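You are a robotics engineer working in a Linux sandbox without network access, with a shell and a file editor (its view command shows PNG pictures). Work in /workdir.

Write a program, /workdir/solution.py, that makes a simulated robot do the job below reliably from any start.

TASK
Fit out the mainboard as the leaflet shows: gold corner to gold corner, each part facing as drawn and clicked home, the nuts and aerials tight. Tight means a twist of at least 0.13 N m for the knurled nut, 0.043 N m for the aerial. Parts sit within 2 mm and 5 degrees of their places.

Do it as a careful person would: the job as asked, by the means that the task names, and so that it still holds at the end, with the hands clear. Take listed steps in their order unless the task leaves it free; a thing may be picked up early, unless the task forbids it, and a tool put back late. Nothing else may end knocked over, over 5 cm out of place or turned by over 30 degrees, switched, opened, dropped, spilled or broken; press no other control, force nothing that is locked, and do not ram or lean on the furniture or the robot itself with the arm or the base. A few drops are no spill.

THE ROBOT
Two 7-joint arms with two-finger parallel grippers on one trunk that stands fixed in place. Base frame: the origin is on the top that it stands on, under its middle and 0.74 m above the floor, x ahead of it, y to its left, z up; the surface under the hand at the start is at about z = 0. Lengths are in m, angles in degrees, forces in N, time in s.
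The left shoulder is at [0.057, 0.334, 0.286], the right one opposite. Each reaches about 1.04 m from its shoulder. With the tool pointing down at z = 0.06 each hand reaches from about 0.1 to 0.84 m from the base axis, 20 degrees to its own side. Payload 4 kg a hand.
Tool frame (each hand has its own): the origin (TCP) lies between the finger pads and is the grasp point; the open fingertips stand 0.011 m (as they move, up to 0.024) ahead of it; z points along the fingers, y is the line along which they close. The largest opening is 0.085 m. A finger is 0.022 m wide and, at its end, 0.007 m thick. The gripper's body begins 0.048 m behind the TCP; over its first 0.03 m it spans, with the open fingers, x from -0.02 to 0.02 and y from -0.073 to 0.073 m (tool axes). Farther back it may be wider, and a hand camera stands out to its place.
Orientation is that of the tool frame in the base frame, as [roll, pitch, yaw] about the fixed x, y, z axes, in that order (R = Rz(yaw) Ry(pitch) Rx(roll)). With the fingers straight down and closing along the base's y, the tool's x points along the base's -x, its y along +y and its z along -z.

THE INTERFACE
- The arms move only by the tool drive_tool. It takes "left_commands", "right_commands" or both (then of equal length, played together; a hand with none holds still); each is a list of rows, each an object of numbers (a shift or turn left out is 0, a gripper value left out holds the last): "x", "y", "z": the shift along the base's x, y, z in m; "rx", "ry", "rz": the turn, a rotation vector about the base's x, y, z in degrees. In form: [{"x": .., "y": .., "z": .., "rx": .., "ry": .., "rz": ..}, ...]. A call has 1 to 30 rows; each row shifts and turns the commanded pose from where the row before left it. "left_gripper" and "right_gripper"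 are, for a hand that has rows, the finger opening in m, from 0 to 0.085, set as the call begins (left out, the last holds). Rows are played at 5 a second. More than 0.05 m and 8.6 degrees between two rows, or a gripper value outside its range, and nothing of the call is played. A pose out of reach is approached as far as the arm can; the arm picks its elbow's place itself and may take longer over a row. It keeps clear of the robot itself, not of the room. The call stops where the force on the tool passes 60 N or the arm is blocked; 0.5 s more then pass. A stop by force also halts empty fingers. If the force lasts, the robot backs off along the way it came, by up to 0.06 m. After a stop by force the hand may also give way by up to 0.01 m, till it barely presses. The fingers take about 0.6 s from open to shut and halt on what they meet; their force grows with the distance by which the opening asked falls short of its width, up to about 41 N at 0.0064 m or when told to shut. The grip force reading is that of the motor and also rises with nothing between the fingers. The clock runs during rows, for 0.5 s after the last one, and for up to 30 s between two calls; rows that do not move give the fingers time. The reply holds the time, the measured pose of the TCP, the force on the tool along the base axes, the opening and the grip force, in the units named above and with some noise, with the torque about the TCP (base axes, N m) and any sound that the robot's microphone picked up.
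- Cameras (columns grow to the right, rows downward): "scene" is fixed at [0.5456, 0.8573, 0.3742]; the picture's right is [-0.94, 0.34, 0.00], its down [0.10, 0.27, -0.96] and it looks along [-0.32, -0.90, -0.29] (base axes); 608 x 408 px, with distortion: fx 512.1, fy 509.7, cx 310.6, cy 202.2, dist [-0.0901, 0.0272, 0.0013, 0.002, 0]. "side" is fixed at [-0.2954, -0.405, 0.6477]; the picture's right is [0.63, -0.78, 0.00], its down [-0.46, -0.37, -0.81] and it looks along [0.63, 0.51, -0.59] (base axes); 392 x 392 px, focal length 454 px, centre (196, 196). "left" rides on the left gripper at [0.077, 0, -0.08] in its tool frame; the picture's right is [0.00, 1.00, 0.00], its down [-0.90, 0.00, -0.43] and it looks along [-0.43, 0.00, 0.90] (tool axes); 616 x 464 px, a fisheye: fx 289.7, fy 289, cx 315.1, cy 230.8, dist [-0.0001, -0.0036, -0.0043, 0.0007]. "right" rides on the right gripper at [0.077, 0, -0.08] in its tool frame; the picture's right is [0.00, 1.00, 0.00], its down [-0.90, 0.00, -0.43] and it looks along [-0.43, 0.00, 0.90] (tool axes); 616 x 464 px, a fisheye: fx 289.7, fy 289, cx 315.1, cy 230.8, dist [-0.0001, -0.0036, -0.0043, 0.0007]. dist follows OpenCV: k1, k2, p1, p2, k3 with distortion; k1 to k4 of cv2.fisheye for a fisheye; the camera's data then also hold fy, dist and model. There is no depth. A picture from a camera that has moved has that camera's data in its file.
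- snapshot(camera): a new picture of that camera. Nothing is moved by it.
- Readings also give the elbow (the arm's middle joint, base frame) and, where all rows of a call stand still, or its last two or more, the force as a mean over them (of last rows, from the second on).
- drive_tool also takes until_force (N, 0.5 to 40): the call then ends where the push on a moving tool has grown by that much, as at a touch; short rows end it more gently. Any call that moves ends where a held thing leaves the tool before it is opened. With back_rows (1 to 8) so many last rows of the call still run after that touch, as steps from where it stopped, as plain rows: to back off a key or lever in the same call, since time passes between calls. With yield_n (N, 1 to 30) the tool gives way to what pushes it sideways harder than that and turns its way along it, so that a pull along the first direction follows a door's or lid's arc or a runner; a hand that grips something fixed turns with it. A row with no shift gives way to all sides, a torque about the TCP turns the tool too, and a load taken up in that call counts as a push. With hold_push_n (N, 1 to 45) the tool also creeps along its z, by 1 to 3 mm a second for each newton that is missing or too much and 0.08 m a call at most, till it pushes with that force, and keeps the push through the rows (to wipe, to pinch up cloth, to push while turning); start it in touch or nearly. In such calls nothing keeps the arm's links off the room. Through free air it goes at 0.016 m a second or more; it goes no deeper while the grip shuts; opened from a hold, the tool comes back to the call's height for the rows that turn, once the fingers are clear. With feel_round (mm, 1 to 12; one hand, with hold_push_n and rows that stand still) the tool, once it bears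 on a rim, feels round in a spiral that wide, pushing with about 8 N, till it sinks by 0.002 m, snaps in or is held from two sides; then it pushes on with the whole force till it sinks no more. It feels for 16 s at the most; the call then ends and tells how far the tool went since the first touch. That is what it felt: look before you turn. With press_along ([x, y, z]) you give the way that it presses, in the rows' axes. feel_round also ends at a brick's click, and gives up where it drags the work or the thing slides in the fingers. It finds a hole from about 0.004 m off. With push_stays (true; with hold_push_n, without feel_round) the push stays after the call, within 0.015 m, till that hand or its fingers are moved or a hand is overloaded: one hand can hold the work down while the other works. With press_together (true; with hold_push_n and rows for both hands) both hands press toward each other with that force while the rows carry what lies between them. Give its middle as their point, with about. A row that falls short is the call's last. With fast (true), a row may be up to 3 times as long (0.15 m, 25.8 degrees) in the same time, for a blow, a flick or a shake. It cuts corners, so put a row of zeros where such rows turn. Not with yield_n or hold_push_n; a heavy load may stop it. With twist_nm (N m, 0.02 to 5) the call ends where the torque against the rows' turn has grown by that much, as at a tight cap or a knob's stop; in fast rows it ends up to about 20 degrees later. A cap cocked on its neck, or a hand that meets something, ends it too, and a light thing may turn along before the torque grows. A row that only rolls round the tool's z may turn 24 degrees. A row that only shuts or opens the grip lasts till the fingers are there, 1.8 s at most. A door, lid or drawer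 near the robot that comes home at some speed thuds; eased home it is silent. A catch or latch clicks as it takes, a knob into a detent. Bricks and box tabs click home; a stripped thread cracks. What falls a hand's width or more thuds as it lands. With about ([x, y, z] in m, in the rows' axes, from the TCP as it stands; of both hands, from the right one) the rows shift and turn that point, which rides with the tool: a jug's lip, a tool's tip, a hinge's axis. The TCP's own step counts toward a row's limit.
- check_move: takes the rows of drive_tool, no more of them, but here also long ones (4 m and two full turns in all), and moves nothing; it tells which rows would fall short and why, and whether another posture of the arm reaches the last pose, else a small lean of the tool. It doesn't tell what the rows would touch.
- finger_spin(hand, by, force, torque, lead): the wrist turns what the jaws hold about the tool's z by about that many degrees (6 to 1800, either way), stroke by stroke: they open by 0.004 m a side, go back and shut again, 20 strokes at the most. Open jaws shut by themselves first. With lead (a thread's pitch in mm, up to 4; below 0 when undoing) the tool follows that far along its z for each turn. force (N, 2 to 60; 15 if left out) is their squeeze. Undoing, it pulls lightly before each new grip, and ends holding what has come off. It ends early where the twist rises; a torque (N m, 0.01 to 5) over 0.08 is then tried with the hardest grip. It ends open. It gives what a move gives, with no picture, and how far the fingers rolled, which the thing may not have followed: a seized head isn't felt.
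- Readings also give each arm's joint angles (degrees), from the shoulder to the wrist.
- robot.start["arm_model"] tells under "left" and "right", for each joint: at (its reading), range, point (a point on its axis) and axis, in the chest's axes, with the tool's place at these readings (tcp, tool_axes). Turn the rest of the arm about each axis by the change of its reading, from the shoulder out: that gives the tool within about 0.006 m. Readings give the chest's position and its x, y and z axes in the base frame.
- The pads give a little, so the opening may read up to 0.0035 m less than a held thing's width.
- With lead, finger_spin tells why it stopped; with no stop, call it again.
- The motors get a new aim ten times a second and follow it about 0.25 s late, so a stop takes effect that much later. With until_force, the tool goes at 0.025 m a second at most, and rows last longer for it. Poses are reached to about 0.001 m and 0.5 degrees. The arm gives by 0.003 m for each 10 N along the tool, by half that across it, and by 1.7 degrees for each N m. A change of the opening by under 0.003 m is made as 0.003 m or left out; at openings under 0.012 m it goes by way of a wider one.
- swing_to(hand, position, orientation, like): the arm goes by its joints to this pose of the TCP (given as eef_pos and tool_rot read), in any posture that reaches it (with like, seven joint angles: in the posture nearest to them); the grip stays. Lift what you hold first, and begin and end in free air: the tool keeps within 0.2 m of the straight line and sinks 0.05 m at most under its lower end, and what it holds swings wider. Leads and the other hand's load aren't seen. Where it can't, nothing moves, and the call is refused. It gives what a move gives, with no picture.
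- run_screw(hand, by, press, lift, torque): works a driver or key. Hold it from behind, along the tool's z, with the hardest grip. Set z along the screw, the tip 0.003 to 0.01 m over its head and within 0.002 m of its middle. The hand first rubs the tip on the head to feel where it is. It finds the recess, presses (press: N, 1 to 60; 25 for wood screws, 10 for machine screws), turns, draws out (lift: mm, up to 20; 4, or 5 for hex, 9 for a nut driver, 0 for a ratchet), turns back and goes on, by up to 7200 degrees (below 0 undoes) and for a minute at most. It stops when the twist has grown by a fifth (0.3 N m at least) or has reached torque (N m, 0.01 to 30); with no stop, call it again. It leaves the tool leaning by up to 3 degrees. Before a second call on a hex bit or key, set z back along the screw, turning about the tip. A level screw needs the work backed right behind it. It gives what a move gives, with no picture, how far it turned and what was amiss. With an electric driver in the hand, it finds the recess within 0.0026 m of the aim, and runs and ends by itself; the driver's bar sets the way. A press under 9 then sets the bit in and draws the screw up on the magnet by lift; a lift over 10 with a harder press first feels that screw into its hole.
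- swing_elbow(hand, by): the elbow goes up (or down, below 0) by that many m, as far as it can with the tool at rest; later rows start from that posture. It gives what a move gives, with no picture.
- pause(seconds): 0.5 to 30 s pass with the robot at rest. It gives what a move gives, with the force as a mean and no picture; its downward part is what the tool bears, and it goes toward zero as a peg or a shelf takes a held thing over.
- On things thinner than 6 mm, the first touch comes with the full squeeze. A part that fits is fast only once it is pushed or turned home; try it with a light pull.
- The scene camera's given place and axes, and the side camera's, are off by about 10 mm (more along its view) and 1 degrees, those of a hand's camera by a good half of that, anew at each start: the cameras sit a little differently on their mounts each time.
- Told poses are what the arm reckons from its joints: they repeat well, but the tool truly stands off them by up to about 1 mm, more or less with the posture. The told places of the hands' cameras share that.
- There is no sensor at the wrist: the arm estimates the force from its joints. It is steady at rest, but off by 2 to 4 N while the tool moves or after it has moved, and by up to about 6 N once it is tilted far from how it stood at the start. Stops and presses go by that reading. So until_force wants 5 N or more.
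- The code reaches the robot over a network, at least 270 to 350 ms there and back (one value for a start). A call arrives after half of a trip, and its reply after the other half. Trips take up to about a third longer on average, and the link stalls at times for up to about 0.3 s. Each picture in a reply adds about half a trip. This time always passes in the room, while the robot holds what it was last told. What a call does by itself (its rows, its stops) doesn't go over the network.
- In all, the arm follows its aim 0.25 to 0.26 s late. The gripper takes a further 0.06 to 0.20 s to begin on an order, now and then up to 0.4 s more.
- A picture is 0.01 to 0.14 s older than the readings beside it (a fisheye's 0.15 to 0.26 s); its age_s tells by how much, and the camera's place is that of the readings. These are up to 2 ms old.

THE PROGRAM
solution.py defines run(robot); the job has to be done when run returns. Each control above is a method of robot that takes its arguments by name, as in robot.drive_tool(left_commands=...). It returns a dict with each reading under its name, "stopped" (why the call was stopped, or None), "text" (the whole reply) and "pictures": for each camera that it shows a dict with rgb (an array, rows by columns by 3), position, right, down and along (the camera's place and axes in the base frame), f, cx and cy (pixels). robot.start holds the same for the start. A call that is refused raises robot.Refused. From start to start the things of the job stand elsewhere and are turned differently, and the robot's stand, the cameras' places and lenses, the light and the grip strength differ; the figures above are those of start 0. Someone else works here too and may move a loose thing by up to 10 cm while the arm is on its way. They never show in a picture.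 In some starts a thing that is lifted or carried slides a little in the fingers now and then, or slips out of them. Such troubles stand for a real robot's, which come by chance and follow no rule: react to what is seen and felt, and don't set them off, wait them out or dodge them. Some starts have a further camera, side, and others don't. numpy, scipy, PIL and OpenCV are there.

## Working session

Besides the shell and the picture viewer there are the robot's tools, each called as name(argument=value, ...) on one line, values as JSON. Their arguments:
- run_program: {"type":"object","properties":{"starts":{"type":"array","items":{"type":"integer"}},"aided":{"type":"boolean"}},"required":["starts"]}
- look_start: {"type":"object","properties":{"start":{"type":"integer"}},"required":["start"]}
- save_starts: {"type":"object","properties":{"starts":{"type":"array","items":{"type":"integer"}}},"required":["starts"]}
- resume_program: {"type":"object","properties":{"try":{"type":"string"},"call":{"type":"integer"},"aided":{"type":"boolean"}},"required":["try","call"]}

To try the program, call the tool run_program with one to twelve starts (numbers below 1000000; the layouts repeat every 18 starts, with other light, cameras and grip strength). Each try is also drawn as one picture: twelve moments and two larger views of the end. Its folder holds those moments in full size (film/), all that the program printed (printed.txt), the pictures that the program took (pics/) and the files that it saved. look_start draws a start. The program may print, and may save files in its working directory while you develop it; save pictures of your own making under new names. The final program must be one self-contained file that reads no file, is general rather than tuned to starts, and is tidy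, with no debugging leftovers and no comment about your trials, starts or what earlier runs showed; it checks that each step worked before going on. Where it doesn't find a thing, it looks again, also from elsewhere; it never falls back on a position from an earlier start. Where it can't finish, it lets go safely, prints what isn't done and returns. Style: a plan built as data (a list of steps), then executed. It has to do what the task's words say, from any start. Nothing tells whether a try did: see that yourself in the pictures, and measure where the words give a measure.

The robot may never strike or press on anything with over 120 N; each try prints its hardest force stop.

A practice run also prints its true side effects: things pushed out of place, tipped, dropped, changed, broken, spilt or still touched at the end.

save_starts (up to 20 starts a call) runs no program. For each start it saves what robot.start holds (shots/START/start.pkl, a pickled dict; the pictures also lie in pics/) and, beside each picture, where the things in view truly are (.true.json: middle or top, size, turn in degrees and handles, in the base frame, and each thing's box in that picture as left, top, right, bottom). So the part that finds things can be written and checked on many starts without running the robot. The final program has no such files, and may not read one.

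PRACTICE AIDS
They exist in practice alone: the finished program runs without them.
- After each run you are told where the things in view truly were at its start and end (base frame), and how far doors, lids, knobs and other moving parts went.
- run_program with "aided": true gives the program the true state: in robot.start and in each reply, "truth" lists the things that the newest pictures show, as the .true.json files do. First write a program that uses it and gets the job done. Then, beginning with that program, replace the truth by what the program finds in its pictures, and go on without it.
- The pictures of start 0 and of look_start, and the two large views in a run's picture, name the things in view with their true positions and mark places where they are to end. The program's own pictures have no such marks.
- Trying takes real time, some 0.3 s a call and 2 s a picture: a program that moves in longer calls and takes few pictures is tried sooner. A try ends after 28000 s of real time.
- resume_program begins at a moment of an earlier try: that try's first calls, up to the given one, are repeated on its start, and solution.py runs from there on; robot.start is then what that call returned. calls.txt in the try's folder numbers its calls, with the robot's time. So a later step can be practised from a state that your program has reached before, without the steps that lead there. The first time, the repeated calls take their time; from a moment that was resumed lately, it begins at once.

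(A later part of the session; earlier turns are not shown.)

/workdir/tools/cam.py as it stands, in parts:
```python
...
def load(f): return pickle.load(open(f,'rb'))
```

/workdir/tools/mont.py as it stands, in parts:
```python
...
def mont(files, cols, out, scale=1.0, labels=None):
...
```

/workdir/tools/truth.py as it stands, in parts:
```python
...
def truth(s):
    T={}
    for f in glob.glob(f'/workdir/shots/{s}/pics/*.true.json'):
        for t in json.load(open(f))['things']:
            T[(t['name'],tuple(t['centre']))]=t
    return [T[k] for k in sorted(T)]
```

View /workdir/tmp/m.png

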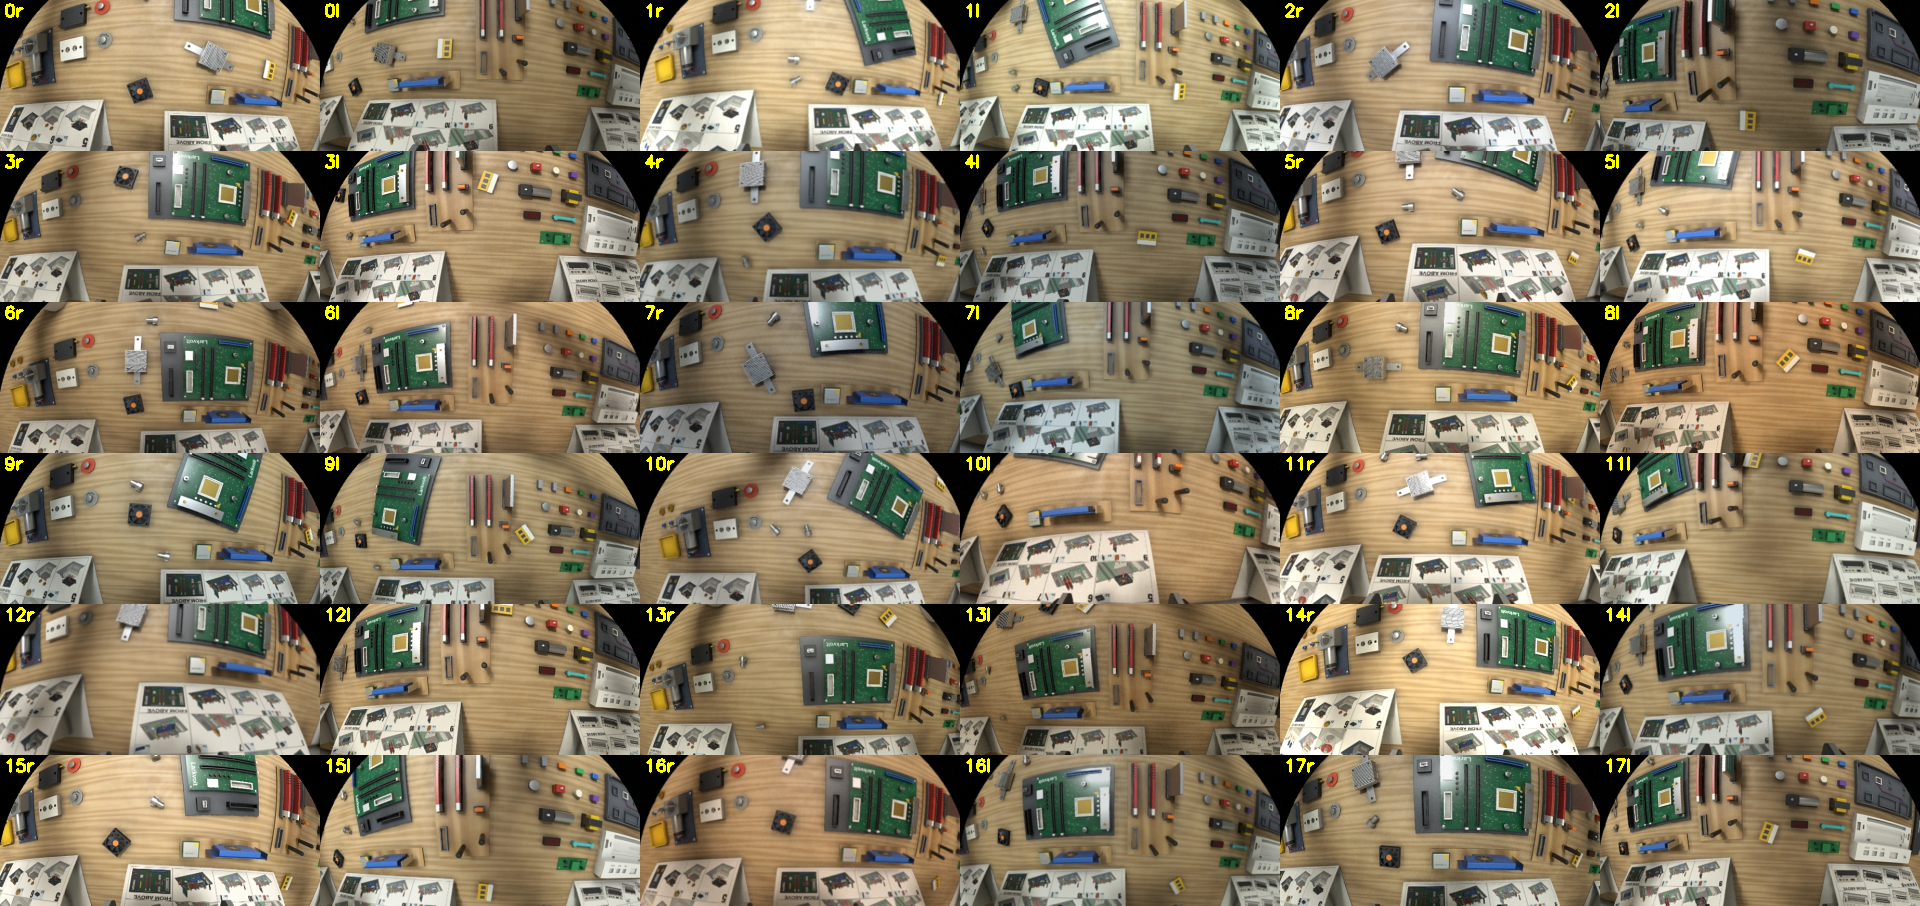

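```bash
cd /workdir; ls -la . src tools tmp runs shots/8 | head -150; cat src/10_geom.py src/20_kin.py
```

```text
.:
total 48
drwxr-xr-x  9 agent agent  4096 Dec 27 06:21 .
drwxr-xr-x 22 root  root   4096 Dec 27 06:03 ..
drwxr-xr-x  2 agent agent  4096 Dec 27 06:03 pics
drwxr-xr-x 10 agent agent  4096 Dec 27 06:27 runs
drwxr-xr-x 20 agent agent  4096 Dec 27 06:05 shots
-rw-r--r--  1 agent agent 11292 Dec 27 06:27 solution.py
drwxr-xr-x  2 agent agent  4096 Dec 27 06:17 src
drwxr-xr-x  3 agent agent  4096 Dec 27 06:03 start0
drwxr-xr-x  2 agent agent  4096 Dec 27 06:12 tmp
drwxr-xr-x  2 agent agent  4096 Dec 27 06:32 tools

runs:
total 40
drwxr-xr-x 10 agent agent 4096 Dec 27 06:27 .
drwxr-xr-x  9 agent agent 4096 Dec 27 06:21 ..
drwxr-xr-x  4 agent agent 4096 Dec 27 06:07 002_start0
drwxr-xr-x  4 agent agent 4096 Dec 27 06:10 003_start8
drwxr-xr-x  4 agent agent 4096 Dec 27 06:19 004_start8
drwxr-xr-x  4 agent agent 4096 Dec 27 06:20 005_start8
drwxr-xr-x  4 agent agent 4096 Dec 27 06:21 006_start8
drwxr-xr-x  4 agent agent 4096 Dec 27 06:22 007_start8
drwxr-xr-x  4 agent agent 4096 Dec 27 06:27 008_start8
drwxr-xr-x  4 agent agent 4096 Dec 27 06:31 009_start8

shots/8:
total 2872
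drwxr-xr-x  3 agent agent    4096 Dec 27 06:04 .
drwxr-xr-x 20 agent agent    4096 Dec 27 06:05 ..
drwxr-xr-x  2 agent agent    4096 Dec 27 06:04 pics
-rw-r--r--  1 agent agent 2925484 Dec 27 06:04 start.pkl

src:
total 16
drwxr-xr-x 2 agent agent 4096 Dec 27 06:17 .
drwxr-xr-x 9 agent agent 4096 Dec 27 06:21 ..
-rw-r--r-- 1 agent agent 2126 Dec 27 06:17 10_geom.py
-rw-r--r-- 1 agent agent 4077 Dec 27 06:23 20_kin.py

tmp:
total 41740
drwxr-xr-x 2 agent agent     4096 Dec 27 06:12 .
drwxr-xr-x 9 agent agent     4096 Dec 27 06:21 ..
-rw-r--r-- 1 agent agent 39465064 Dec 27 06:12 c3.pkl
-rw-r--r-- 1 agent agent  3261960 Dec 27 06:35 m.png

tools:
total 44
drwxr-xr-x 2 agent agent 4096 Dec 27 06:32 .
drwxr-xr-x 9 agent agent 4096 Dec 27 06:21 ..
-rw-r--r-- 1 agent agent 1406 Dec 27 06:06 base.py
-rw-r--r-- 1 agent agent 2186 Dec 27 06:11 calib.py
-rw-r--r-- 1 agent agent 1566 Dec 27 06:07 cam.py
-rw-r--r-- 1 agent agent 3022 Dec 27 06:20 exp.py
-rw-r--r-- 1 agent agent 2572 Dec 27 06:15 meas.py
-rw-r--r-- 1 agent agent  790 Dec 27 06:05 mont.py
-rw-r--r-- 1 agent agent  626 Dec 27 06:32 side.py
-rw-r--r-- 1 agent agent  236 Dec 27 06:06 truth.py
-rw-r--r-- 1 agent agent 1230 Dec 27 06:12 vis.py
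import itertools
from collections import namedtuple

import cv2
import numpy as np
from scipy.ndimage import gaussian_filter1d
from scipy.spatial.transform import Rotation

MM = 0.001
HANDS = ("left", "right")
OTHER = {"left": "right", "right": "left"}


class Trouble(Exception):
    """A step went wrong in a way that a fresh attempt may put right."""


# ---------------------------------------------------------------- poses (4 x 4, metres)

def shift(x=0.0, y=0.0, z=0.0):
    pose = np.eye(4)
    pose[:3, 3] = x, y, z
    return pose


def shift_mm(x=0.0, y=0.0, z=0.0):
    return shift(x * MM, y * MM, z * MM)


def turn(axis, degrees):
    pose = np.eye(4)
    i, j = {"x": (1, 2), "y": (2, 0), "z": (0, 1)}[axis]
    c, s = np.cos(np.radians(degrees)), np.sin(np.radians(degrees))
    pose[i, i], pose[i, j], pose[j, i], pose[j, j] = c, -s, s, c
    return pose


def pose_of(position, rotation):
    pose = np.eye(4)
    pose[:3, :3], pose[:3, 3] = rotation, position
    return pose


def inv(pose):
    return pose_of(-pose[:3, :3].T @ pose[:3, 3], pose[:3, :3].T)


def apply(pose, points):
    return np.asarray(points, float) @ pose[:3, :3].T + pose[:3, 3]


def twist_pose(twist):
    """The pose that a shift (m) and a rotation vector (rad) make."""
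    return pose_of(twist[:3], cv2.Rodrigues(np.array(twist[3:6], float))[0])


def pose_twist(pose):
    return np.r_[pose[:3, 3], Rotation.from_matrix(pose[:3, :3]).as_rotvec()]


def apart(a, b):
    """Distance (m) and angle (degrees) between two poses."""
    twist = pose_twist(inv(a) @ b)
    return np.linalg.norm(twist[:3]), np.degrees(np.linalg.norm(twist[3:]))


def yaw_of(pose):
    return np.degrees(np.arctan2(pose[1, 0], pose[0, 0]))


def unit(vectors):
    vectors = np.asarray(vectors, float)
    return vectors / (np.linalg.norm(vectors, axis=-1, keepdims=True) + 1e-12)


def raised(pose, height):
    return shift(z=height) @ pose


def tool_pose(reply, hand):
    rotation = Rotation.from_euler("xyz", reply[hand + "_tool_rot"], degrees=True)
    return pose_of(reply[hand + "_eef_pos"], rotation.as_matrix())


DOWN = turn("y", 180)


# ---------------------------------------------------------------- arm kinematics

class Chain:
    """One arm's joints, to choose postures with the elbow high and no joint near its stop."""

    def __init__(self, start, hand):
        model = start["arm_model"][hand]
        chest = pose_of(start["chest position"], np.array(start["chest axes"]).T)
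        self.side = 1 if hand == "left" else -1
        self.zero = np.radians(model["at"])
        self.limits = np.radians(model["range"])
        self.points = apply(chest, model["point"])
        self.axes = unit(np.array(model["axis"]) @ chest[:3, :3].T)
        self.tool = tool_pose(start, hand)
        self.cross = np.array([np.cross(np.eye(3), axis) for axis in self.axes])

    def forward(self, q):
        """Tool rotations and positions, joint points and joint axes for rows of joint angles."""
        rotation, offset = np.tile(np.eye(3), (len(q), 1, 1)), np.zeros((len(q), 3))
        points, axes = [], []
        for k, cross in enumerate(self.cross):
            points.append(rotation @ self.points[k] + offset)
            axes.append(rotation @ self.axes[k])
            angle = (q[:, k] - self.zero[k])[:, None, None]
            rotation = rotation @ (np.eye(3) + np.sin(angle) * cross + (1 - np.cos(angle)) * (cross @ cross))
            offset = points[k] - rotation @ self.points[k]
        return (rotation @ self.tool[:3, :3], rotation @ self.tool[:3, 3] + offset,
                np.stack(points, 1), np.stack(axes, 1))

    def solve(self, target, seeds, rounds=25):
        """Joint angles that reach the target from each seed, and which of them got there."""
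        q = np.array(seeds, float)
        freedom = np.array([1, 1, 0.15, 1, 1, 1, 1])
        for _ in range(rounds):
            rotation, position, points, axes = self.forward(q)
            spin = Rotation.from_matrix(target[:3, :3] @ rotation.transpose(0, 2, 1)).as_rotvec()
            error = np.c_[target[:3, 3] - position, 0.3 * spin]
            miss = np.linalg.norm(error, axis=1)
            if miss.max() < 3e-4:
                break
            jac = np.concatenate([np.cross(axes, position[:, None] - points), 0.3 * axes], 2) * freedom[:, None]
            gram = jac.transpose(0, 2, 1) @ jac + 2e-4 * np.eye(6)
            step = (jac @ np.linalg.solve(gram, error[..., None]))[..., 0] * freedom
            q += step / np.maximum(1, np.abs(step).max(1, keepdims=True) / 0.6)
        return q, miss < 1e-3

    def strain(self, q):
        """How awkward postures are; infinite where they are not to be used."""
        margin = np.degrees(np.minimum(q - self.limits[:, 0], self.limits[:, 1] - q))
        points = self.forward(q)[2]
        elbow = points[:, 3]
        cost = (np.clip(1 - margin / 22, 0, None) ** 2).sum(1) * 3
        cost += np.clip(0.58 - elbow[:, 2], 0, None) * 4 + np.clip(0.22 - self.side * elbow[:, 1], 0, None) * 8
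        cost += np.clip(1 - np.abs(np.degrees(q[:, 5])) / 20, 0, None) + 0.5 * (q[:, 5] < 0)
        cost += np.clip(1 - np.degrees(q[:, 3]) / 35, 0, None) * 3
        return np.where((margin.min(1) > 3) & (elbow[:, 2] > 0.27), cost, np.inf)

    def postures(self, poses):
        """Postures for the first pose from which the arm can pass through the others, easiest first."""
        reach = poses[0][:3, 3] - 0.25 * poses[0][:3, 2] - self.points[1]
        heading = np.arctan2(reach[1], reach[0]) * self.axes[0][2]
        seeds = [[heading - 0.7 * np.radians(swivel), 0.6, np.radians(swivel), 1.7, -0.5 * np.radians(swivel), 1.0, spin]
                 for swivel in (45, 20, 0, -20, -45, -70, -95) for spin in (-1.5, 1.5)]
        q, reached = self.solve(poses[0], seeds)
        q = (q[reached] + np.pi) % (2 * np.pi) - np.pi
        if not len(q):
            return []
        cost, walk = self.strain(q), q
        for pose in poses[1:]:
            walk, reached = self.solve(pose, walk, 10)
            cost = np.maximum(cost, np.where(reached, self.strain(walk), np.inf))
        return [(cost[k], q[k]) for k in np.argsort(cost) if np.isfinite(cost[k])]
```

```bash
cd /workdir; cat tools/exp.py tools/cam.py tools/vis.py tools/truth.py tools/mont.py tools/side.py tools/base.py; cat solution.py | head -120
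```

```text
import pickle
np.set_printoptions(precision=2,suppress=True,linewidth=170)
MOUNT0=pose_of([0.077,0,-0.0795],Rotation.from_euler('xyz',[-25.5,0,90],degrees=True).as_matrix())
class X:
    def __init__(s,robot):
        s.r=robot; s.last=robot.start
        s.ch={h:Chain(robot.start,h) for h in HANDS} if 'arm_model' in robot.start else None
    def pose(s,h): return tool_pose(s.last,h)
    def show(s,h,tag='',ref=None):
        r=s.last; e=''
        if ref is not None:
            p=s.pose(h); e=f"err {(p[:3,3]-ref[:3,3])*1000} {np.degrees(pose_twist(p@inv(ref))[3:])}"
        print(tag,r['clock'],r[h+'_eef_pos'],e,'F',r[h+'_contact_force'],'w',r[h+'_gripper_width'],r[h+'_finger_force'],r['stopped'] or '', {k:v for k,v in r.items() if 'sound' in k or 'heard' in k})
    def go(s,h,T,grip=None,step=0.03,frm=None,rest=0,**kw):
        T0=s.pose(h) if frm is None else frm
        d=T[:3,3]-T0[:3,3]; rv=np.degrees(pose_twist(T@inv(T0))[3:])
        n=max(1,int(np.ceil(max(np.linalg.norm(d)/step,np.linalg.norm(rv)/8.0))))
        row=dict(zip(['x','y','z','rx','ry','rz'],[float(v) for v in np.r_[d,rv]/n]))
        rows=[row]*n+[{'x':0.0}]*rest
        for i in range(0,len(rows),30):
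            a={h+'_commands':rows[i:i+30]}
            if grip is not None: a[h+'_gripper']=grip
            s.last=s.r.drive_tool(**a,**kw)
            if s.last['stopped']: break
        return s.last
    def grip(s,h,w):
        s.last=s.r.drive_tool(**{h+'_commands':[{'x':0.0}],h+'_gripper':w}); return s.last
    def swing(s,h,T,then=()):
        now=np.radians(s.last[h+'_joint angles'])
        for c,q in sorted(s.ch[h].postures([T,*then]),key=lambda a:a[0]+0.1*np.abs(a[1]-now).max())[:3]:
            try:
                s.last=s.r.swing_to(hand=h,position=[float(v) for v in T[:3,3]],orientation=[float(v) for v in Rotation.from_matrix(T[:3,:3]).as_euler('xyz',degrees=True)],like=[float(v) for v in np.degrees(q)])
                return s.last
            except s.r.Refused as e: print('refused',e)
        raise Exception('no swing')
    def check(s,h,T,n=10):
        T0=s.pose(h); d=T[:3,3]-T0[:3,3]; rv=np.degrees(pose_twist(T@inv(T0))[3:])
        r=s.r.check_move(**{h+'_commands':[dict(zip(['x','y','z','rx','ry','rz'],[float(v) for v in np.r_[d,rv]/n]))]*n}); return r
    def wait(s,t=0.5): s.last=s.r.pause(seconds=t); return s.last
    def snap(s,c,name):
        s.wait()
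        pic=s.r.snapshot(camera=c)['pictures'][c]
        pickle.dump(dict(pic=pic,rd={k:v for k,v in s.last.items() if k!='pictures'}),open(name+'.pkl','wb'))
        return pic
def camlook(target,dist,az,el,roll=0):
    "tool pose whose camera looks at target along azimuth az, dipping el; camera above the tool"
    al=np.array([np.cos(np.radians(az))*np.cos(np.radians(el)),np.sin(np.radians(az))*np.cos(np.radians(el)),-np.sin(np.radians(el))])
    rt=np.array([np.sin(np.radians(az)),-np.cos(np.radians(az)),0])
    C=pose_of(np.array(target)-al*dist,np.c_[rt,np.cross(al,rt),al])@turn('z',roll)
    return C@inv(MOUNT0)
import numpy as np, cv2, pickle
class Cam:
    def __init__(s,pic):
        s.rgb=pic['rgb']; s.p=np.array(pic['position'],float)
        R=np.array([pic['right'],pic['down'],pic['along']],float).T
        U,_,V=np.linalg.svd(R); s.R=U@V
        s.f=np.array([pic['f'],pic.get('fy',pic['f'])]); s.c=np.array([pic['cx'],pic['cy']])
        s.k=np.array(pic.get('dist',[0]*5),float); s.fish=pic.get('model')=='fisheye'
    def proj(s,P):
        q=(np.asarray(P,float)-s.p)@s.R
        if s.fish:
            r=np.hypot(q[...,0],q[...,1])+1e-12; t=np.arctan2(r,q[...,2]); t2=t*t
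            d=t*(1+t2*(s.k[0]+t2*(s.k[1]+t2*(s.k[2]+t2*s.k[3]))))
            return q[...,:2]*(d/r)[...,None]*s.f+s.c
        x=q[...,0]/q[...,2]; y=q[...,1]/q[...,2]; r2=x*x+y*y; k=s.k
        g=1+r2*(k[0]+r2*(k[1]+r2*k[4]))
        return np.stack([x*g+2*k[2]*x*y+k[3]*(r2+2*x*x),y*g+k[2]*(r2+2*y*y)+2*k[3]*x*y],-1)*s.f+s.c
    def ray(s,uv):
        m=(np.asarray(uv,float)-s.c)/s.f
        d=np.hypot(m[...,0],m[...,1])+1e-12; t=d.copy()
        for _ in range(8):
            t2=t*t; t=d/(1+t2*(s.k[0]+t2*(s.k[1]+t2*(s.k[2]+t2*s.k[3]))))
        q=np.concatenate([m*(np.sin(t)/d)[...,None],np.cos(t)[...,None]],-1)
        return q@s.R.T
    def plane(s,o,u,v,w,h,res):
        a=(np.arange(int(w/res))+.5)*res-w/2; b=(np.arange(int(h/res))+.5)*res-h/2
        P=np.array(o)+a[None,:,None]*np.array(u)+b[:,None,None]*np.array(v)
        uv=s.proj(P).astype(np.float32)
        return cv2.remap(s.rgb,uv[...,0],uv[...,1],cv2.INTER_CUBIC)
def load(f): return pickle.load(open(f,'rb'))
from cam import *
from mont import mont
from scipy.spatial.transform import Rotation as Rot
def Rz(a): return Rot.from_euler('z',a,degrees=True).as_matrix()
def ortho(c,o,R,ctr,w,h,res,ax=(0,1),grid=10,gam=1.0,flip=False):
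    "ctr,w,h in mm in frame (o,R); ax = axes shown right, up"
    u=R[:,ax[0]]*(-1 if flip else 1); v=-R[:,ax[1]]
    im=c.plane(np.array(o)+R@np.array(ctr)/1000,u,v,w/1000,h/1000,res/1000)[...,::-1].copy()
    if gam!=1: im=(255*(im/255)**gam).astype(np.uint8)
    H,W=im.shape[:2]
    if grid:
        for g in range(-400,400,grid):
            x=int(round((g-ctr[ax[0]])*(-1 if flip else 1)/res+W/2-.5)); y=int(round(-(g-ctr[ax[1]])/res+H/2-.5))
            if 0<=x<W: cv2.line(im,(x,H-8),(x,H),(0,255,255),1); cv2.putText(im,str(g),(x-10,H-10),0,0.35,(0,255,255),1)
            if 0<=y<H: cv2.line(im,(0,y),(8,y),(0,255,255),1); cv2.putText(im,str(g),(10,y+4),0,0.35,(0,255,255),1)
        for g in range(-400,400,grid):
            for g2 in range(-400,400,grid):
                x=int(round((g-ctr[ax[0]])*(-1 if flip else 1)/res+W/2-.5)); y=int(round(-(g2-ctr[ax[1]])/res+H/2-.5))
                if 0<=x<W and 0<=y<H: im[max(y-1,0):y+2,x]=(255,0,255); im[y,max(x-1,0):x+2]=(255,0,255)
    return im
import json,glob
def truth(s):
    T={}
    for f in glob.glob(f'/workdir/shots/{s}/pics/*.true.json'):
        for t in json.load(open(f))['things']:
            T[(t['name'],tuple(t['centre']))]=t
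    return [T[k] for k in sorted(T)]
import sys, cv2, numpy as np
def mont(files, cols, out, scale=1.0, labels=None):
    ims=[cv2.imread(f) if isinstance(f,str) else f for f in files]
    ims=[cv2.resize(i,None,fx=scale,fy=scale,interpolation=cv2.INTER_CUBIC if scale>1 else cv2.INTER_AREA) for i in ims]
    h=max(i.shape[0] for i in ims); w=max(i.shape[1] for i in ims)
    rows=(len(ims)+cols-1)//cols
    M=np.zeros((rows*h,cols*w,3),np.uint8)
    for k,i in enumerate(ims):
        if i.ndim==2: i=cv2.cvtColor(i,cv2.COLOR_GRAY2BGR)
        i=i.copy()
        if labels: cv2.putText(i,str(labels[k]),(4,16),0,0.55,(0,255,255),2)
        M[k//cols*h:k//cols*h+i.shape[0],k%cols*w:k%cols*w+i.shape[1]]=i
    cv2.imwrite(out,M)
if __name__=='__main__':
    mont(sys.argv[4:],int(sys.argv[1]),sys.argv[2],float(sys.argv[3]))
import sys; sys.path.insert(0,'/workdir/tools')
from meas import *
from calib import corrected
exec(open('/workdir/src/10_geom.py').read())
CAL={'right':np.array([-2.8315,-4.7833,-2.6204,-4.4176,6.6179,2.6875])/1000,'left':np.array([5.2659,3.846,10.6876,-0.6184,8.8816,-4.9653])/1000}
def sideview(run,n,k,holder):
    "camera expressed in the holder's tool frame flipped so that z is up"
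    d=load(f'/workdir/runs/{run}_start8/{n}_{k}.pkl'); v=holder if not k.startswith('s') else OTHER[holder]
    c=corrected(Cam(d['pic']),CAL[v]); T=inv(tool_pose(d['rd'],holder)@DOWN)
    c.p=apply(T,c.p); c.R=T[:3,:3]@c.R
    return c
import numpy as np, cv2, pickle, math
from scipy.spatial.transform import Rotation as Rot
DOWN=np.diag([-1.0,1.0,-1.0])
CAMP=np.array([0.077,0,-0.08])
def Rz(a): return Rot.from_euler('z',a,degrees=True).as_matrix()
def Ry(a): return Rot.from_euler('y',a,degrees=True).as_matrix()
def Rx(a): return Rot.from_euler('x',a,degrees=True).as_matrix()
class B:
    def __init__(s,robot):
        s.r=robot; s.last=robot.start; s.n=0
    def pose(s,h):
        return np.array(s.last[h+'_eef_pos']),Rot.from_euler('xyz',s.last[h+'_tool_rot'],degrees=True).as_matrix()
    def go(s,h,p,R=None,grip=None,step=0.04,**kw):
        p0,R0=s.pose(h)
        if R is None: R=R0
        d=np.array(p)-p0; rv=np.degrees(Rot.from_matrix(R@R0.T).as_rotvec())
        n=max(1,int(np.ceil(max(np.linalg.norm(d)/step,np.linalg.norm(rv)/8.0))))
        row=dict(zip(['x','y','z','rx','ry','rz'],[float(v) for v in np.r_[d,rv]/n]))
        while n>0:
            k=min(n,30); n-=k
            a={h+'_commands':[row]*k}
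            if grip is not None: a[h+'_gripper']=grip
            s.last=s.r.drive_tool(**a,**kw)
        if s.last['stopped']: print('STOP',s.last['stopped'])
        return s.last
    def snap(s,c,name=None):
        r=s.r.snapshot(camera=c); pic=r['pictures'][c]
        if name:
            pickle.dump(dict(pic=pic,rd={k:v for k,v in r.items() if k!='pictures'}),open(name+'.pkl','wb'))
        return pic
import itertools
from collections import namedtuple

import cv2
import numpy as np
from scipy.ndimage import gaussian_filter1d
from scipy.spatial.transform import Rotation

MM = 0.001
HANDS = ("left", "right")
OTHER = {"left": "right", "right": "left"}


class Trouble(Exception):
    """A step went wrong in a way that a fresh attempt may put right."""


# ---------------------------------------------------------------- poses (4 x 4, metres)

def shift(x=0.0, y=0.0, z=0.0):
    pose = np.eye(4)
    pose[:3, 3] = x, y, z
    return pose


def shift_mm(x=0.0, y=0.0, z=0.0):
    return shift(x * MM, y * MM, z * MM)


def turn(axis, degrees):
    pose = np.eye(4)
    i, j = {"x": (1, 2), "y": (2, 0), "z": (0, 1)}[axis]
    c, s = np.cos(np.radians(degrees)), np.sin(np.radians(degrees))
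    pose[i, i], pose[i, j], pose[j, i], pose[j, j] = c, -s, s, c
    return pose


def pose_of(position, rotation):
    pose = np.eye(4)
    pose[:3, :3], pose[:3, 3] = rotation, position
    return pose


def inv(pose):
    return pose_of(-pose[:3, :3].T @ pose[:3, 3], pose[:3, :3].T)


def apply(pose, points):
    return np.asarray(points, float) @ pose[:3, :3].T + pose[:3, 3]


def twist_pose(twist):
    """The pose that a shift (m) and a rotation vector (rad) make."""
    return pose_of(twist[:3], cv2.Rodrigues(np.array(twist[3:6], float))[0])


def pose_twist(pose):
    return np.r_[pose[:3, 3], Rotation.from_matrix(pose[:3, :3]).as_rotvec()]


def apart(a, b):
    """Distance (m) and angle (degrees) between two poses."""
    twist = pose_twist(inv(a) @ b)
    return np.linalg.norm(twist[:3]), np.degrees(np.linalg.norm(twist[3:]))


def yaw_of(pose):
    return np.degrees(np.arctan2(pose[1, 0], pose[0, 0]))


def unit(vectors):
    vectors = np.asarray(vectors, float)
    return vectors / (np.linalg.norm(vectors, axis=-1, keepdims=True) + 1e-12)


def raised(pose, height):
    return shift(z=height) @ pose


def tool_pose(reply, hand):
    rotation = Rotation.from_euler("xyz", reply[hand + "_tool_rot"], degrees=True)
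    return pose_of(reply[hand + "_eef_pos"], rotation.as_matrix())


DOWN = turn("y", 180)


# ---------------------------------------------------------------- arm kinematics

class Chain:
    """One arm's joints, to choose postures with the elbow high and no joint near its stop."""

    def __init__(self, start, hand):
        model = start["arm_model"][hand]
        chest = pose_of(start["chest position"], np.array(start["chest axes"]).T)
        self.side = 1 if hand == "left" else -1
        self.zero = np.radians(model["at"])
        self.limits = np.radians(model["range"])
        self.points = apply(chest, model["point"])
        self.axes = unit(np.array(model["axis"]) @ chest[:3, :3].T)
        self.tool = tool_pose(start, hand)
        self.cross = np.array([np.cross(np.eye(3), axis) for axis in self.axes])

    def forward(self, q):
        """Tool rotations and positions, joint points and joint axes for rows of joint angles."""
        rotation, offset = np.tile(np.eye(3), (len(q), 1, 1)), np.zeros((len(q), 3))
        points, axes = [], []
        for k, cross in enumerate(self.cross):
            points.append(rotation @ self.points[k] + offset)
            axes.append(rotation @ self.axes[k])
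            angle = (q[:, k] - self.zero[k])[:, None, None]
            rotation = rotation @ (np.eye(3) + np.sin(angle) * cross + (1 - np.cos(angle)) * (cross @ cross))
            offset = points[k] - rotation @ self.points[k]
        return (rotation @ self.tool[:3, :3], rotation @ self.tool[:3, 3] + offset,
                np.stack(points, 1), np.stack(axes, 1))

    def solve(self, target, seeds, rounds=25):
        """Joint angles that reach the target from each seed, and which of them got there."""
        q = np.array(seeds, float)
        freedom = np.array([1, 1, 0.15, 1, 1, 1, 1])
```

View /workdir/start0/pics/000_scene.png

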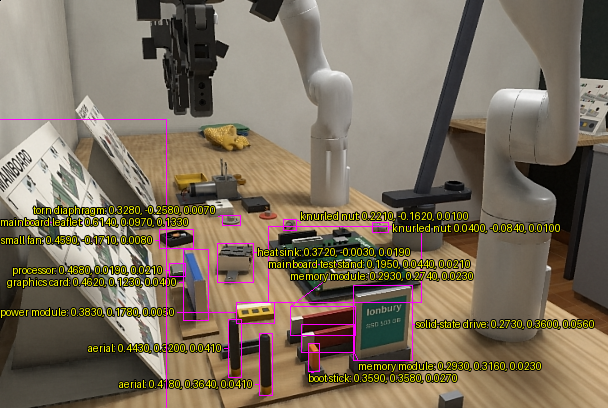

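```bash
cd /workdir; ls runs/003_start8 runs/008_start8 runs/009_start8 | tr '\n' ' '; python3 -c "
import sys; sys.path.insert(0,'tools')
from truth import truth
for t in truth(8): print({k:v for k,v in t.items() if k not in('box',)})
"; cat tools/meas.py tools/calib.py; python3 -c "
import pickle,cv2,sys
sys.path.insert(0,'tools')
from mont import mont
ims=[pickle.load(open(f'runs/003_start8/{n}.pkl','rb'))['pic']['rgb'][...,::-1] for n in ['B0','C3','R2','P3']]
mont(ims,2,'tmp/m.png')
"
```

```text
runs/003_start8: B0.pkl B1.pkl B10.pkl B11.pkl B2.pkl B3.pkl B4.pkl B5.pkl B6.pkl B7.pkl B8.pkl B9.pkl C0.pkl C1.pkl C10.pkl C11.pkl C2.pkl C3.pkl C4.pkl C5.pkl C6.pkl C7.pkl C8.pkl C9.pkl P0.pkl P1.pkl P2.pkl P3.pkl P4.pkl P5.pkl P6.pkl P7.pkl P8.pkl P9.pkl R0.pkl R1.pkl R10.pkl R11.pkl R2.pkl R3.pkl R4.pkl R5.pkl R6.pkl R7.pkl R8.pkl R9.pkl calls.txt film film.png pics printed.txt solution.py  runs/008_start8: aer_b.pkl aer_c.pkl aer_d.pkl aer_e.pkl aer_s0.pkl aer_s1.pkl aer_s2.pkl aer_s3.pkl aer_s4.pkl aer_s5.pkl aer_s6.pkl aer_s7.pkl calls.txt film film.png gpu_b.pkl gpu_c.pkl gpu_d.pkl gpu_e.pkl gpu_s0.pkl gpu_s1.pkl gpu_s2.pkl gpu_s3.pkl gpu_s4.pkl gpu_s5.pkl gpu_s6.pkl gpu_s7.pkl mem_b.pkl mem_c.pkl mem_d.pkl mem_e.pkl mem_s0.pkl mem_s1.pkl mem_s2.pkl mem_s3.pkl mem_s4.pkl mem_s5.pkl mem_s6.pkl mem_s7.pkl pics printed.txt solution.py ssd_b.pkl ssd_c.pkl ssd_d.pkl ssd_e.pkl ssd_s0.pkl ssd_s1.pkl ssd_s2.pkl ssd_s3.pkl ssd_s4.pkl ssd_s5.pkl ssd_s6.pkl ssd_s7.pkl usb_b.pkl usb_c.pkl usb_d.pkl usb_e.pkl usb_s0.pkl usb_s1.pkl usb_s2.pkl usb_s3.pkl usb_s4.pkl usb_s5.pkl usb_s6.pkl usb_s7.pkl  runs/009_start8: calls.txt cpu_b.pkl cpu_c.pkl cpu_d.pkl cpu_e.pkl cpu_s0.pkl cpu_s1.pkl cpu_s2.pkl cpu_s3.pkl cpu_s4.pkl cpu_s5.pkl cpu_s6.pkl cpu_s7.pkl fan_b.pkl fan_c.pkl fan_d.pkl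 fan_e.pkl fan_s0.pkl fan_s1.pkl fan_s2.pkl fan_s3.pkl fan_s4.pkl fan_s5.pkl fan_s6.pkl fan_s7.pkl film film.png nut_b.pkl nut_c.pkl nut_d.pkl nut_e.pkl nut_s0.pkl nut_s1.pkl nut_s2.pkl nut_s3.pkl nut_s4.pkl nut_s5.pkl nut_s6.pkl nut_s7.pkl pics pow_b.pkl pow_c.pkl pow_d.pkl pow_e.pkl pow_s0.pkl pow_s1.pkl pow_s2.pkl pow_s3.pkl pow_s4.pkl pow_s5.pkl pow_s6.pkl pow_s7.pkl printed.txt sink_b.pkl sink_c.pkl sink_d.pkl sink_e.pkl sink_s0.pkl sink_s1.pkl sink_s2.pkl sink_s3.pkl sink_s4.pkl sink_s5.pkl sink_s6.pkl sink_s7.pkl solution.py {'name': 'aerial', 'centre': [0.418, 0.264, 0.041], 'size': [0.012, 0.012, 0.07], 'yaw': -90.0, 'tilt': 0, 'foot_top_z': [0.006, 0.076]}
{'name': 'aerial', 'centre': [0.443, 0.22, 0.041], 'size': [0.012, 0.012, 0.07], 'yaw': -90.0, 'tilt': 0, 'foot_top_z': [0.006, 0.076]}
{'name': 'boot stick', 'centre': [0.359, 0.258, 0.027], 'size': [0.017, 0.008, 0.042], 'yaw': -90.0, 'tilt': 2, 'foot_top_z': [0.006, 0.048]}
{'name': 'display module', 'centre': [0.426, 0.43, 0.007], 'size': [0.044, 0.02, 0.013], 'yaw': -90.0, 'tilt': 0, 'foot_top_z': [0.0, 0.013]}
{'name': 'graphics card', 'centre': [0.462, 0.023, 0.04], 'size': [0.136, 0.016, 0.068], 'yaw': -90.0, 'tilt': 0, 'foot_top_z': [0.006, 0.074]}
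{'name': 'heat sink', 'centre': [0.391, -0.252, 0.019], 'size': [0.054, 0.134, 0.038], 'yaw': -5.0, 'tilt': 0, 'foot_top_z': [0.0, 0.038]}
{'name': 'knurled nut', 'centre': [0.117, -0.172, 0.01], 'size': [0.02, 0.02, 0.028], 'yaw': -152.0, 'tilt': 90, 'foot_top_z': [0.0, 0.02]}
{'name': 'knurled nut', 'centre': [0.297, -0.18, 0.01], 'size': [0.02, 0.02, 0.028], 'yaw': 60.0, 'tilt': 90, 'foot_top_z': [0.0, 0.02]}
{'name': 'mainboard leaflet', 'centre': [0.615, -0.023, 0.133], 'size': [0.42, 0.193, 0.265], 'yaw': -91.0, 'tilt': 0, 'foot_top_z': [0.0, 0.265]}
{'name': 'mainboard test stand', 'centre': [0.317, -0.003, 0.021], 'size': [0.27, 0.19, 0.043], 'yaw': -93.0, 'tilt': 0, 'foot_top_z': [0.0, 0.043]}
{'name': 'memory module', 'centre': [0.293, 0.174, 0.023], 'size': [0.007, 0.131, 0.034], 'yaw': -90.0, 'tilt': 2, 'foot_top_z': [0.006, 0.04]}
{'name': 'memory module', 'centre': [0.293, 0.216, 0.023], 'size': [0.007, 0.131, 0.034], 'yaw': -90.0, 'tilt': 2, 'foot_top_z': [0.006, 0.04]}
{'name': 'power module', 'centre': [0.411, 0.343, 0.005], 'size': [0.01, 0.051, 0.038], 'yaw': 158.0, 'tilt': 90, 'foot_top_z': [0.0, 0.01]}
{'name': 'processor', 'centre': [0.468, -0.081, 0.021], 'size': [0.04, 0.04, 0.006], 'yaw': -90.0, 'tilt': 0, 'foot_top_z': [0.018, 0.024]}
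{'name': 'small fan', 'centre': [0.121, -0.05, 0.008], 'size': [0.05, 0.05, 0.015], 'yaw': -122.0, 'tilt': 0, 'foot_top_z': [0.0, 0.015]}
{'name': 'solid-state drive', 'centre': [0.273, 0.26, 0.056], 'size': [0.007, 0.07, 0.1], 'yaw': -90.0, 'tilt': 0, 'foot_top_z': [0.006, 0.106]}
"Offline measuring of rectangles and circles over many calibrated views."
from vis import *
from scipy.optimize import least_squares
from scipy.ndimage import map_coordinates, gaussian_filter1d
def lab(c):
    if not hasattr(c,'lab'):
        x=np.log(cv2.GaussianBlur(c.rgb.astype(np.float32),(0,0),0.6)+25)
        c.lab=np.dstack([x.mean(2),(x[...,0]-x[...,1])*1.0,((x[...,0]+x[...,1])/2-x[...,2])*0.8])
        m=np.zeros(c.rgb.shape[:2],np.uint8); cv2.circle(m,(315,231),290,255,-1); m[385:]=0; m[265:,:245]=0; m[265:,390:]=0; m[:4]=0
        c.ok=m
    return c.lab
def rect(q,sides='lrbt'):
    cx,cy,w,h,z=q; P=[];T=[]
    for s,(a,t) in zip('lrbt',(((-w/2,0),(0,-1)),((w/2,0),(0,1)),((0,-h/2),(1,0)),((0,h/2),(-1,0)))):
        if s in sides:
            L=h if s in 'lr' else w
            for u in np.linspace(-.38,.38,8):
                P.append([cx+a[0]+t[0]*u*L,cy+a[1]+t[1]*u*L,z]); T.append([t[0],t[1],0])
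    return np.array(P),np.array(T,float)
def circ(q):
    cx,cy,r,z=q; a=np.arange(16)*np.pi/8
    return np.c_[cx+r*np.cos(a),cy+r*np.sin(a),z+0*a],np.c_[-np.sin(a),np.cos(a),0*a]
def find(c,W,TW,pol,rng):
    uv=c.proj(W); t=c.proj(W+TW*1e-4)-uv; t/=np.linalg.norm(t,axis=1)[:,None]; n=np.c_[-t[:,1],t[:,0]]
    im=lab(c); s=np.arange(-rng-1,rng+1.01,0.25)
    pr=0
    for k in(-1,0,1):
        q=(uv[:,None]+n[:,None]*s[None,:,None]+t[:,None]*k).astype(np.float32)
        pr=pr+cv2.remap(im,q[...,0],q[...,1],cv2.INTER_CUBIC)/3
    g=gaussian_filter1d(pr,1.5,axis=1,order=1)*4
    sc=np.linalg.norm(g,axis=2) if pol is None else -(g@np.array(pol,float))
    pk=(sc[:,1:-1]>=sc[:,:-2])&(sc[:,1:-1]>sc[:,2:])
    w=np.where(pk,sc[:,1:-1]*np.exp(-.5*(s[1:-1]/rng*1.2)**2),-1); i=w.argmax(1)+1; r=np.arange(len(i))
    d=(sc[r,i-1]-sc[r,i+1])/(2*(sc[r,i-1]-2*sc[r,i]+sc[r,i+1])-1e-9)
    iu=np.clip(uv.round().astype(int),0,[615,463])
    ok=(w.max(1)>0.02)&(c.ok[iu[:,1],iu[:,0]]>0)
    return uv+n*(s[i]+np.clip(d,-1,1)*.25)[:,None],n,ok
def fit(cs,o,R,fn,q,pol=None,fixed=(),rngs=(4,3,2,1.5,1.5),maxd=0.3):
    q=np.array(q,float); o=np.array(o); fr=[i for i in range(len(q)) if i not in fixed]
    for rng in rngs:
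        P,T=fn(q); W=o+P@R.T/1000
        M=[(c,)+find(c,W,T@R.T,pol,rng) for c in cs if np.linalg.norm(c.p-W.mean(0))<maxd]
        def res(x):
            p=q.copy(); p[fr]=x; W=o+fn(p)[0]@R.T/1000
            return np.concatenate([((c.proj(W)-u)*n).sum(1)[ok] for c,u,n,ok in M])
        s=least_squares(res,q[fr],loss='cauchy',f_scale=rng/4); q[fr]=s.x
    return q.round(2),round(float(np.median(abs(s.fun))),2),len(s.fun)
import numpy as np, cv2, itertools
from scipy.optimize import least_squares
from scipy.spatial.transform import Rotation as Rot
from cam import *
import copy
def corrected(c,x):
    d=copy.copy(c); d.p=c.p+c.R@x[:3]; d.R=c.R@Rot.from_rotvec(x[3:6]).as_matrix()
    if len(x)>6: d.f=c.f*(1+x[6])
    if len(x)>7: d.c=c.c+x[7:9]*300
    return d
def feats(c):
    g=cv2.cvtColor(c.rgb,cv2.COLOR_RGB2GRAY)
    m=np.zeros_like(g); cv2.circle(m,(315,231),295,255,-1); m[385:]=0; m[265:,:235]=0; m[265:,400:]=0
    g2=cv2.resize(g,None,fx=2,fy=2,interpolation=cv2.INTER_CUBIC)
    k,d=cv2.SIFT_create(3000,contrastThreshold=0.02).detectAndCompute(g2,cv2.resize(m,None,fx=2,fy=2,interpolation=0))
    return (np.array([p.pt for p in k])-0.25+0.5)/2-0.5,d
def pairs(cs,F):
    out=[]
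    bf=cv2.BFMatcher()
    for i,j in itertools.combinations(range(len(cs)),2):
        if np.linalg.norm(cs[i].p-cs[j].p)>0.2 or np.linalg.norm(cs[i].p-cs[j].p)<0.02: continue
        mm=[m for m,n in bf.knnMatch(F[i][1],F[j][1],2) if m.distance<0.7*n.distance]
        if len(mm)<15: continue
        a=F[i][0][[m.queryIdx for m in mm]]; b=F[j][0][[m.trainIdx for m in mm]]
        e,X=gap(cs[i],cs[j],a,b)
        ok=(abs(e)<12)&(X[:,2]>-0.03)&(X[:,2]<0.12)
        if ok.sum()>10: out.append((i,j,a[ok],b[ok]))
    return out
def gap(c1,c2,a,b):
    r1=c1.ray(a); r2=c2.ray(b); n=np.cross(r1,r2); nn=np.linalg.norm(n,axis=1)+1e-9; w=c2.p-c1.p
    t1=np.einsum('ij,ij->i',np.cross(w,r2),n)/nn**2; t2=np.einsum('ij,ij->i',np.cross(w,r1),n)/nn**2
    X=(c1.p+r1*t1[:,None]+c2.p+r2*t2[:,None])/2
    return (n@w)/nn/np.sqrt(t1**2+t2**2)*290,X
def solve(cs,P,n=6,free=False):
    def res(x):
        d=[corrected(c,x[:n]) for c in cs]
        if free: d=[corrected(c,x[n+6*i:n+6*i+6]) for i,c in enumerate(d)]
        r=[gap(d[i],d[j],a,b)[0] for i,j,a,b in P]
        if free: r.append((x[n:].reshape(-1,6)/[3e-4,3e-4,3e-4,1e-3,1e-3,1e-3]).ravel()*.5)
        return np.concatenate(r)
    x=np.zeros(n+(6*len(cs) if free else 0))
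    for sc in (3,0.5):
        s=least_squares(res,x,loss='soft_l1' if sc>1 else 'cauchy',f_scale=sc,x_scale=1e-3,max_nfev=15); x=s.x
    return x,np.median(abs(s.fun)),len(s.fun)
```

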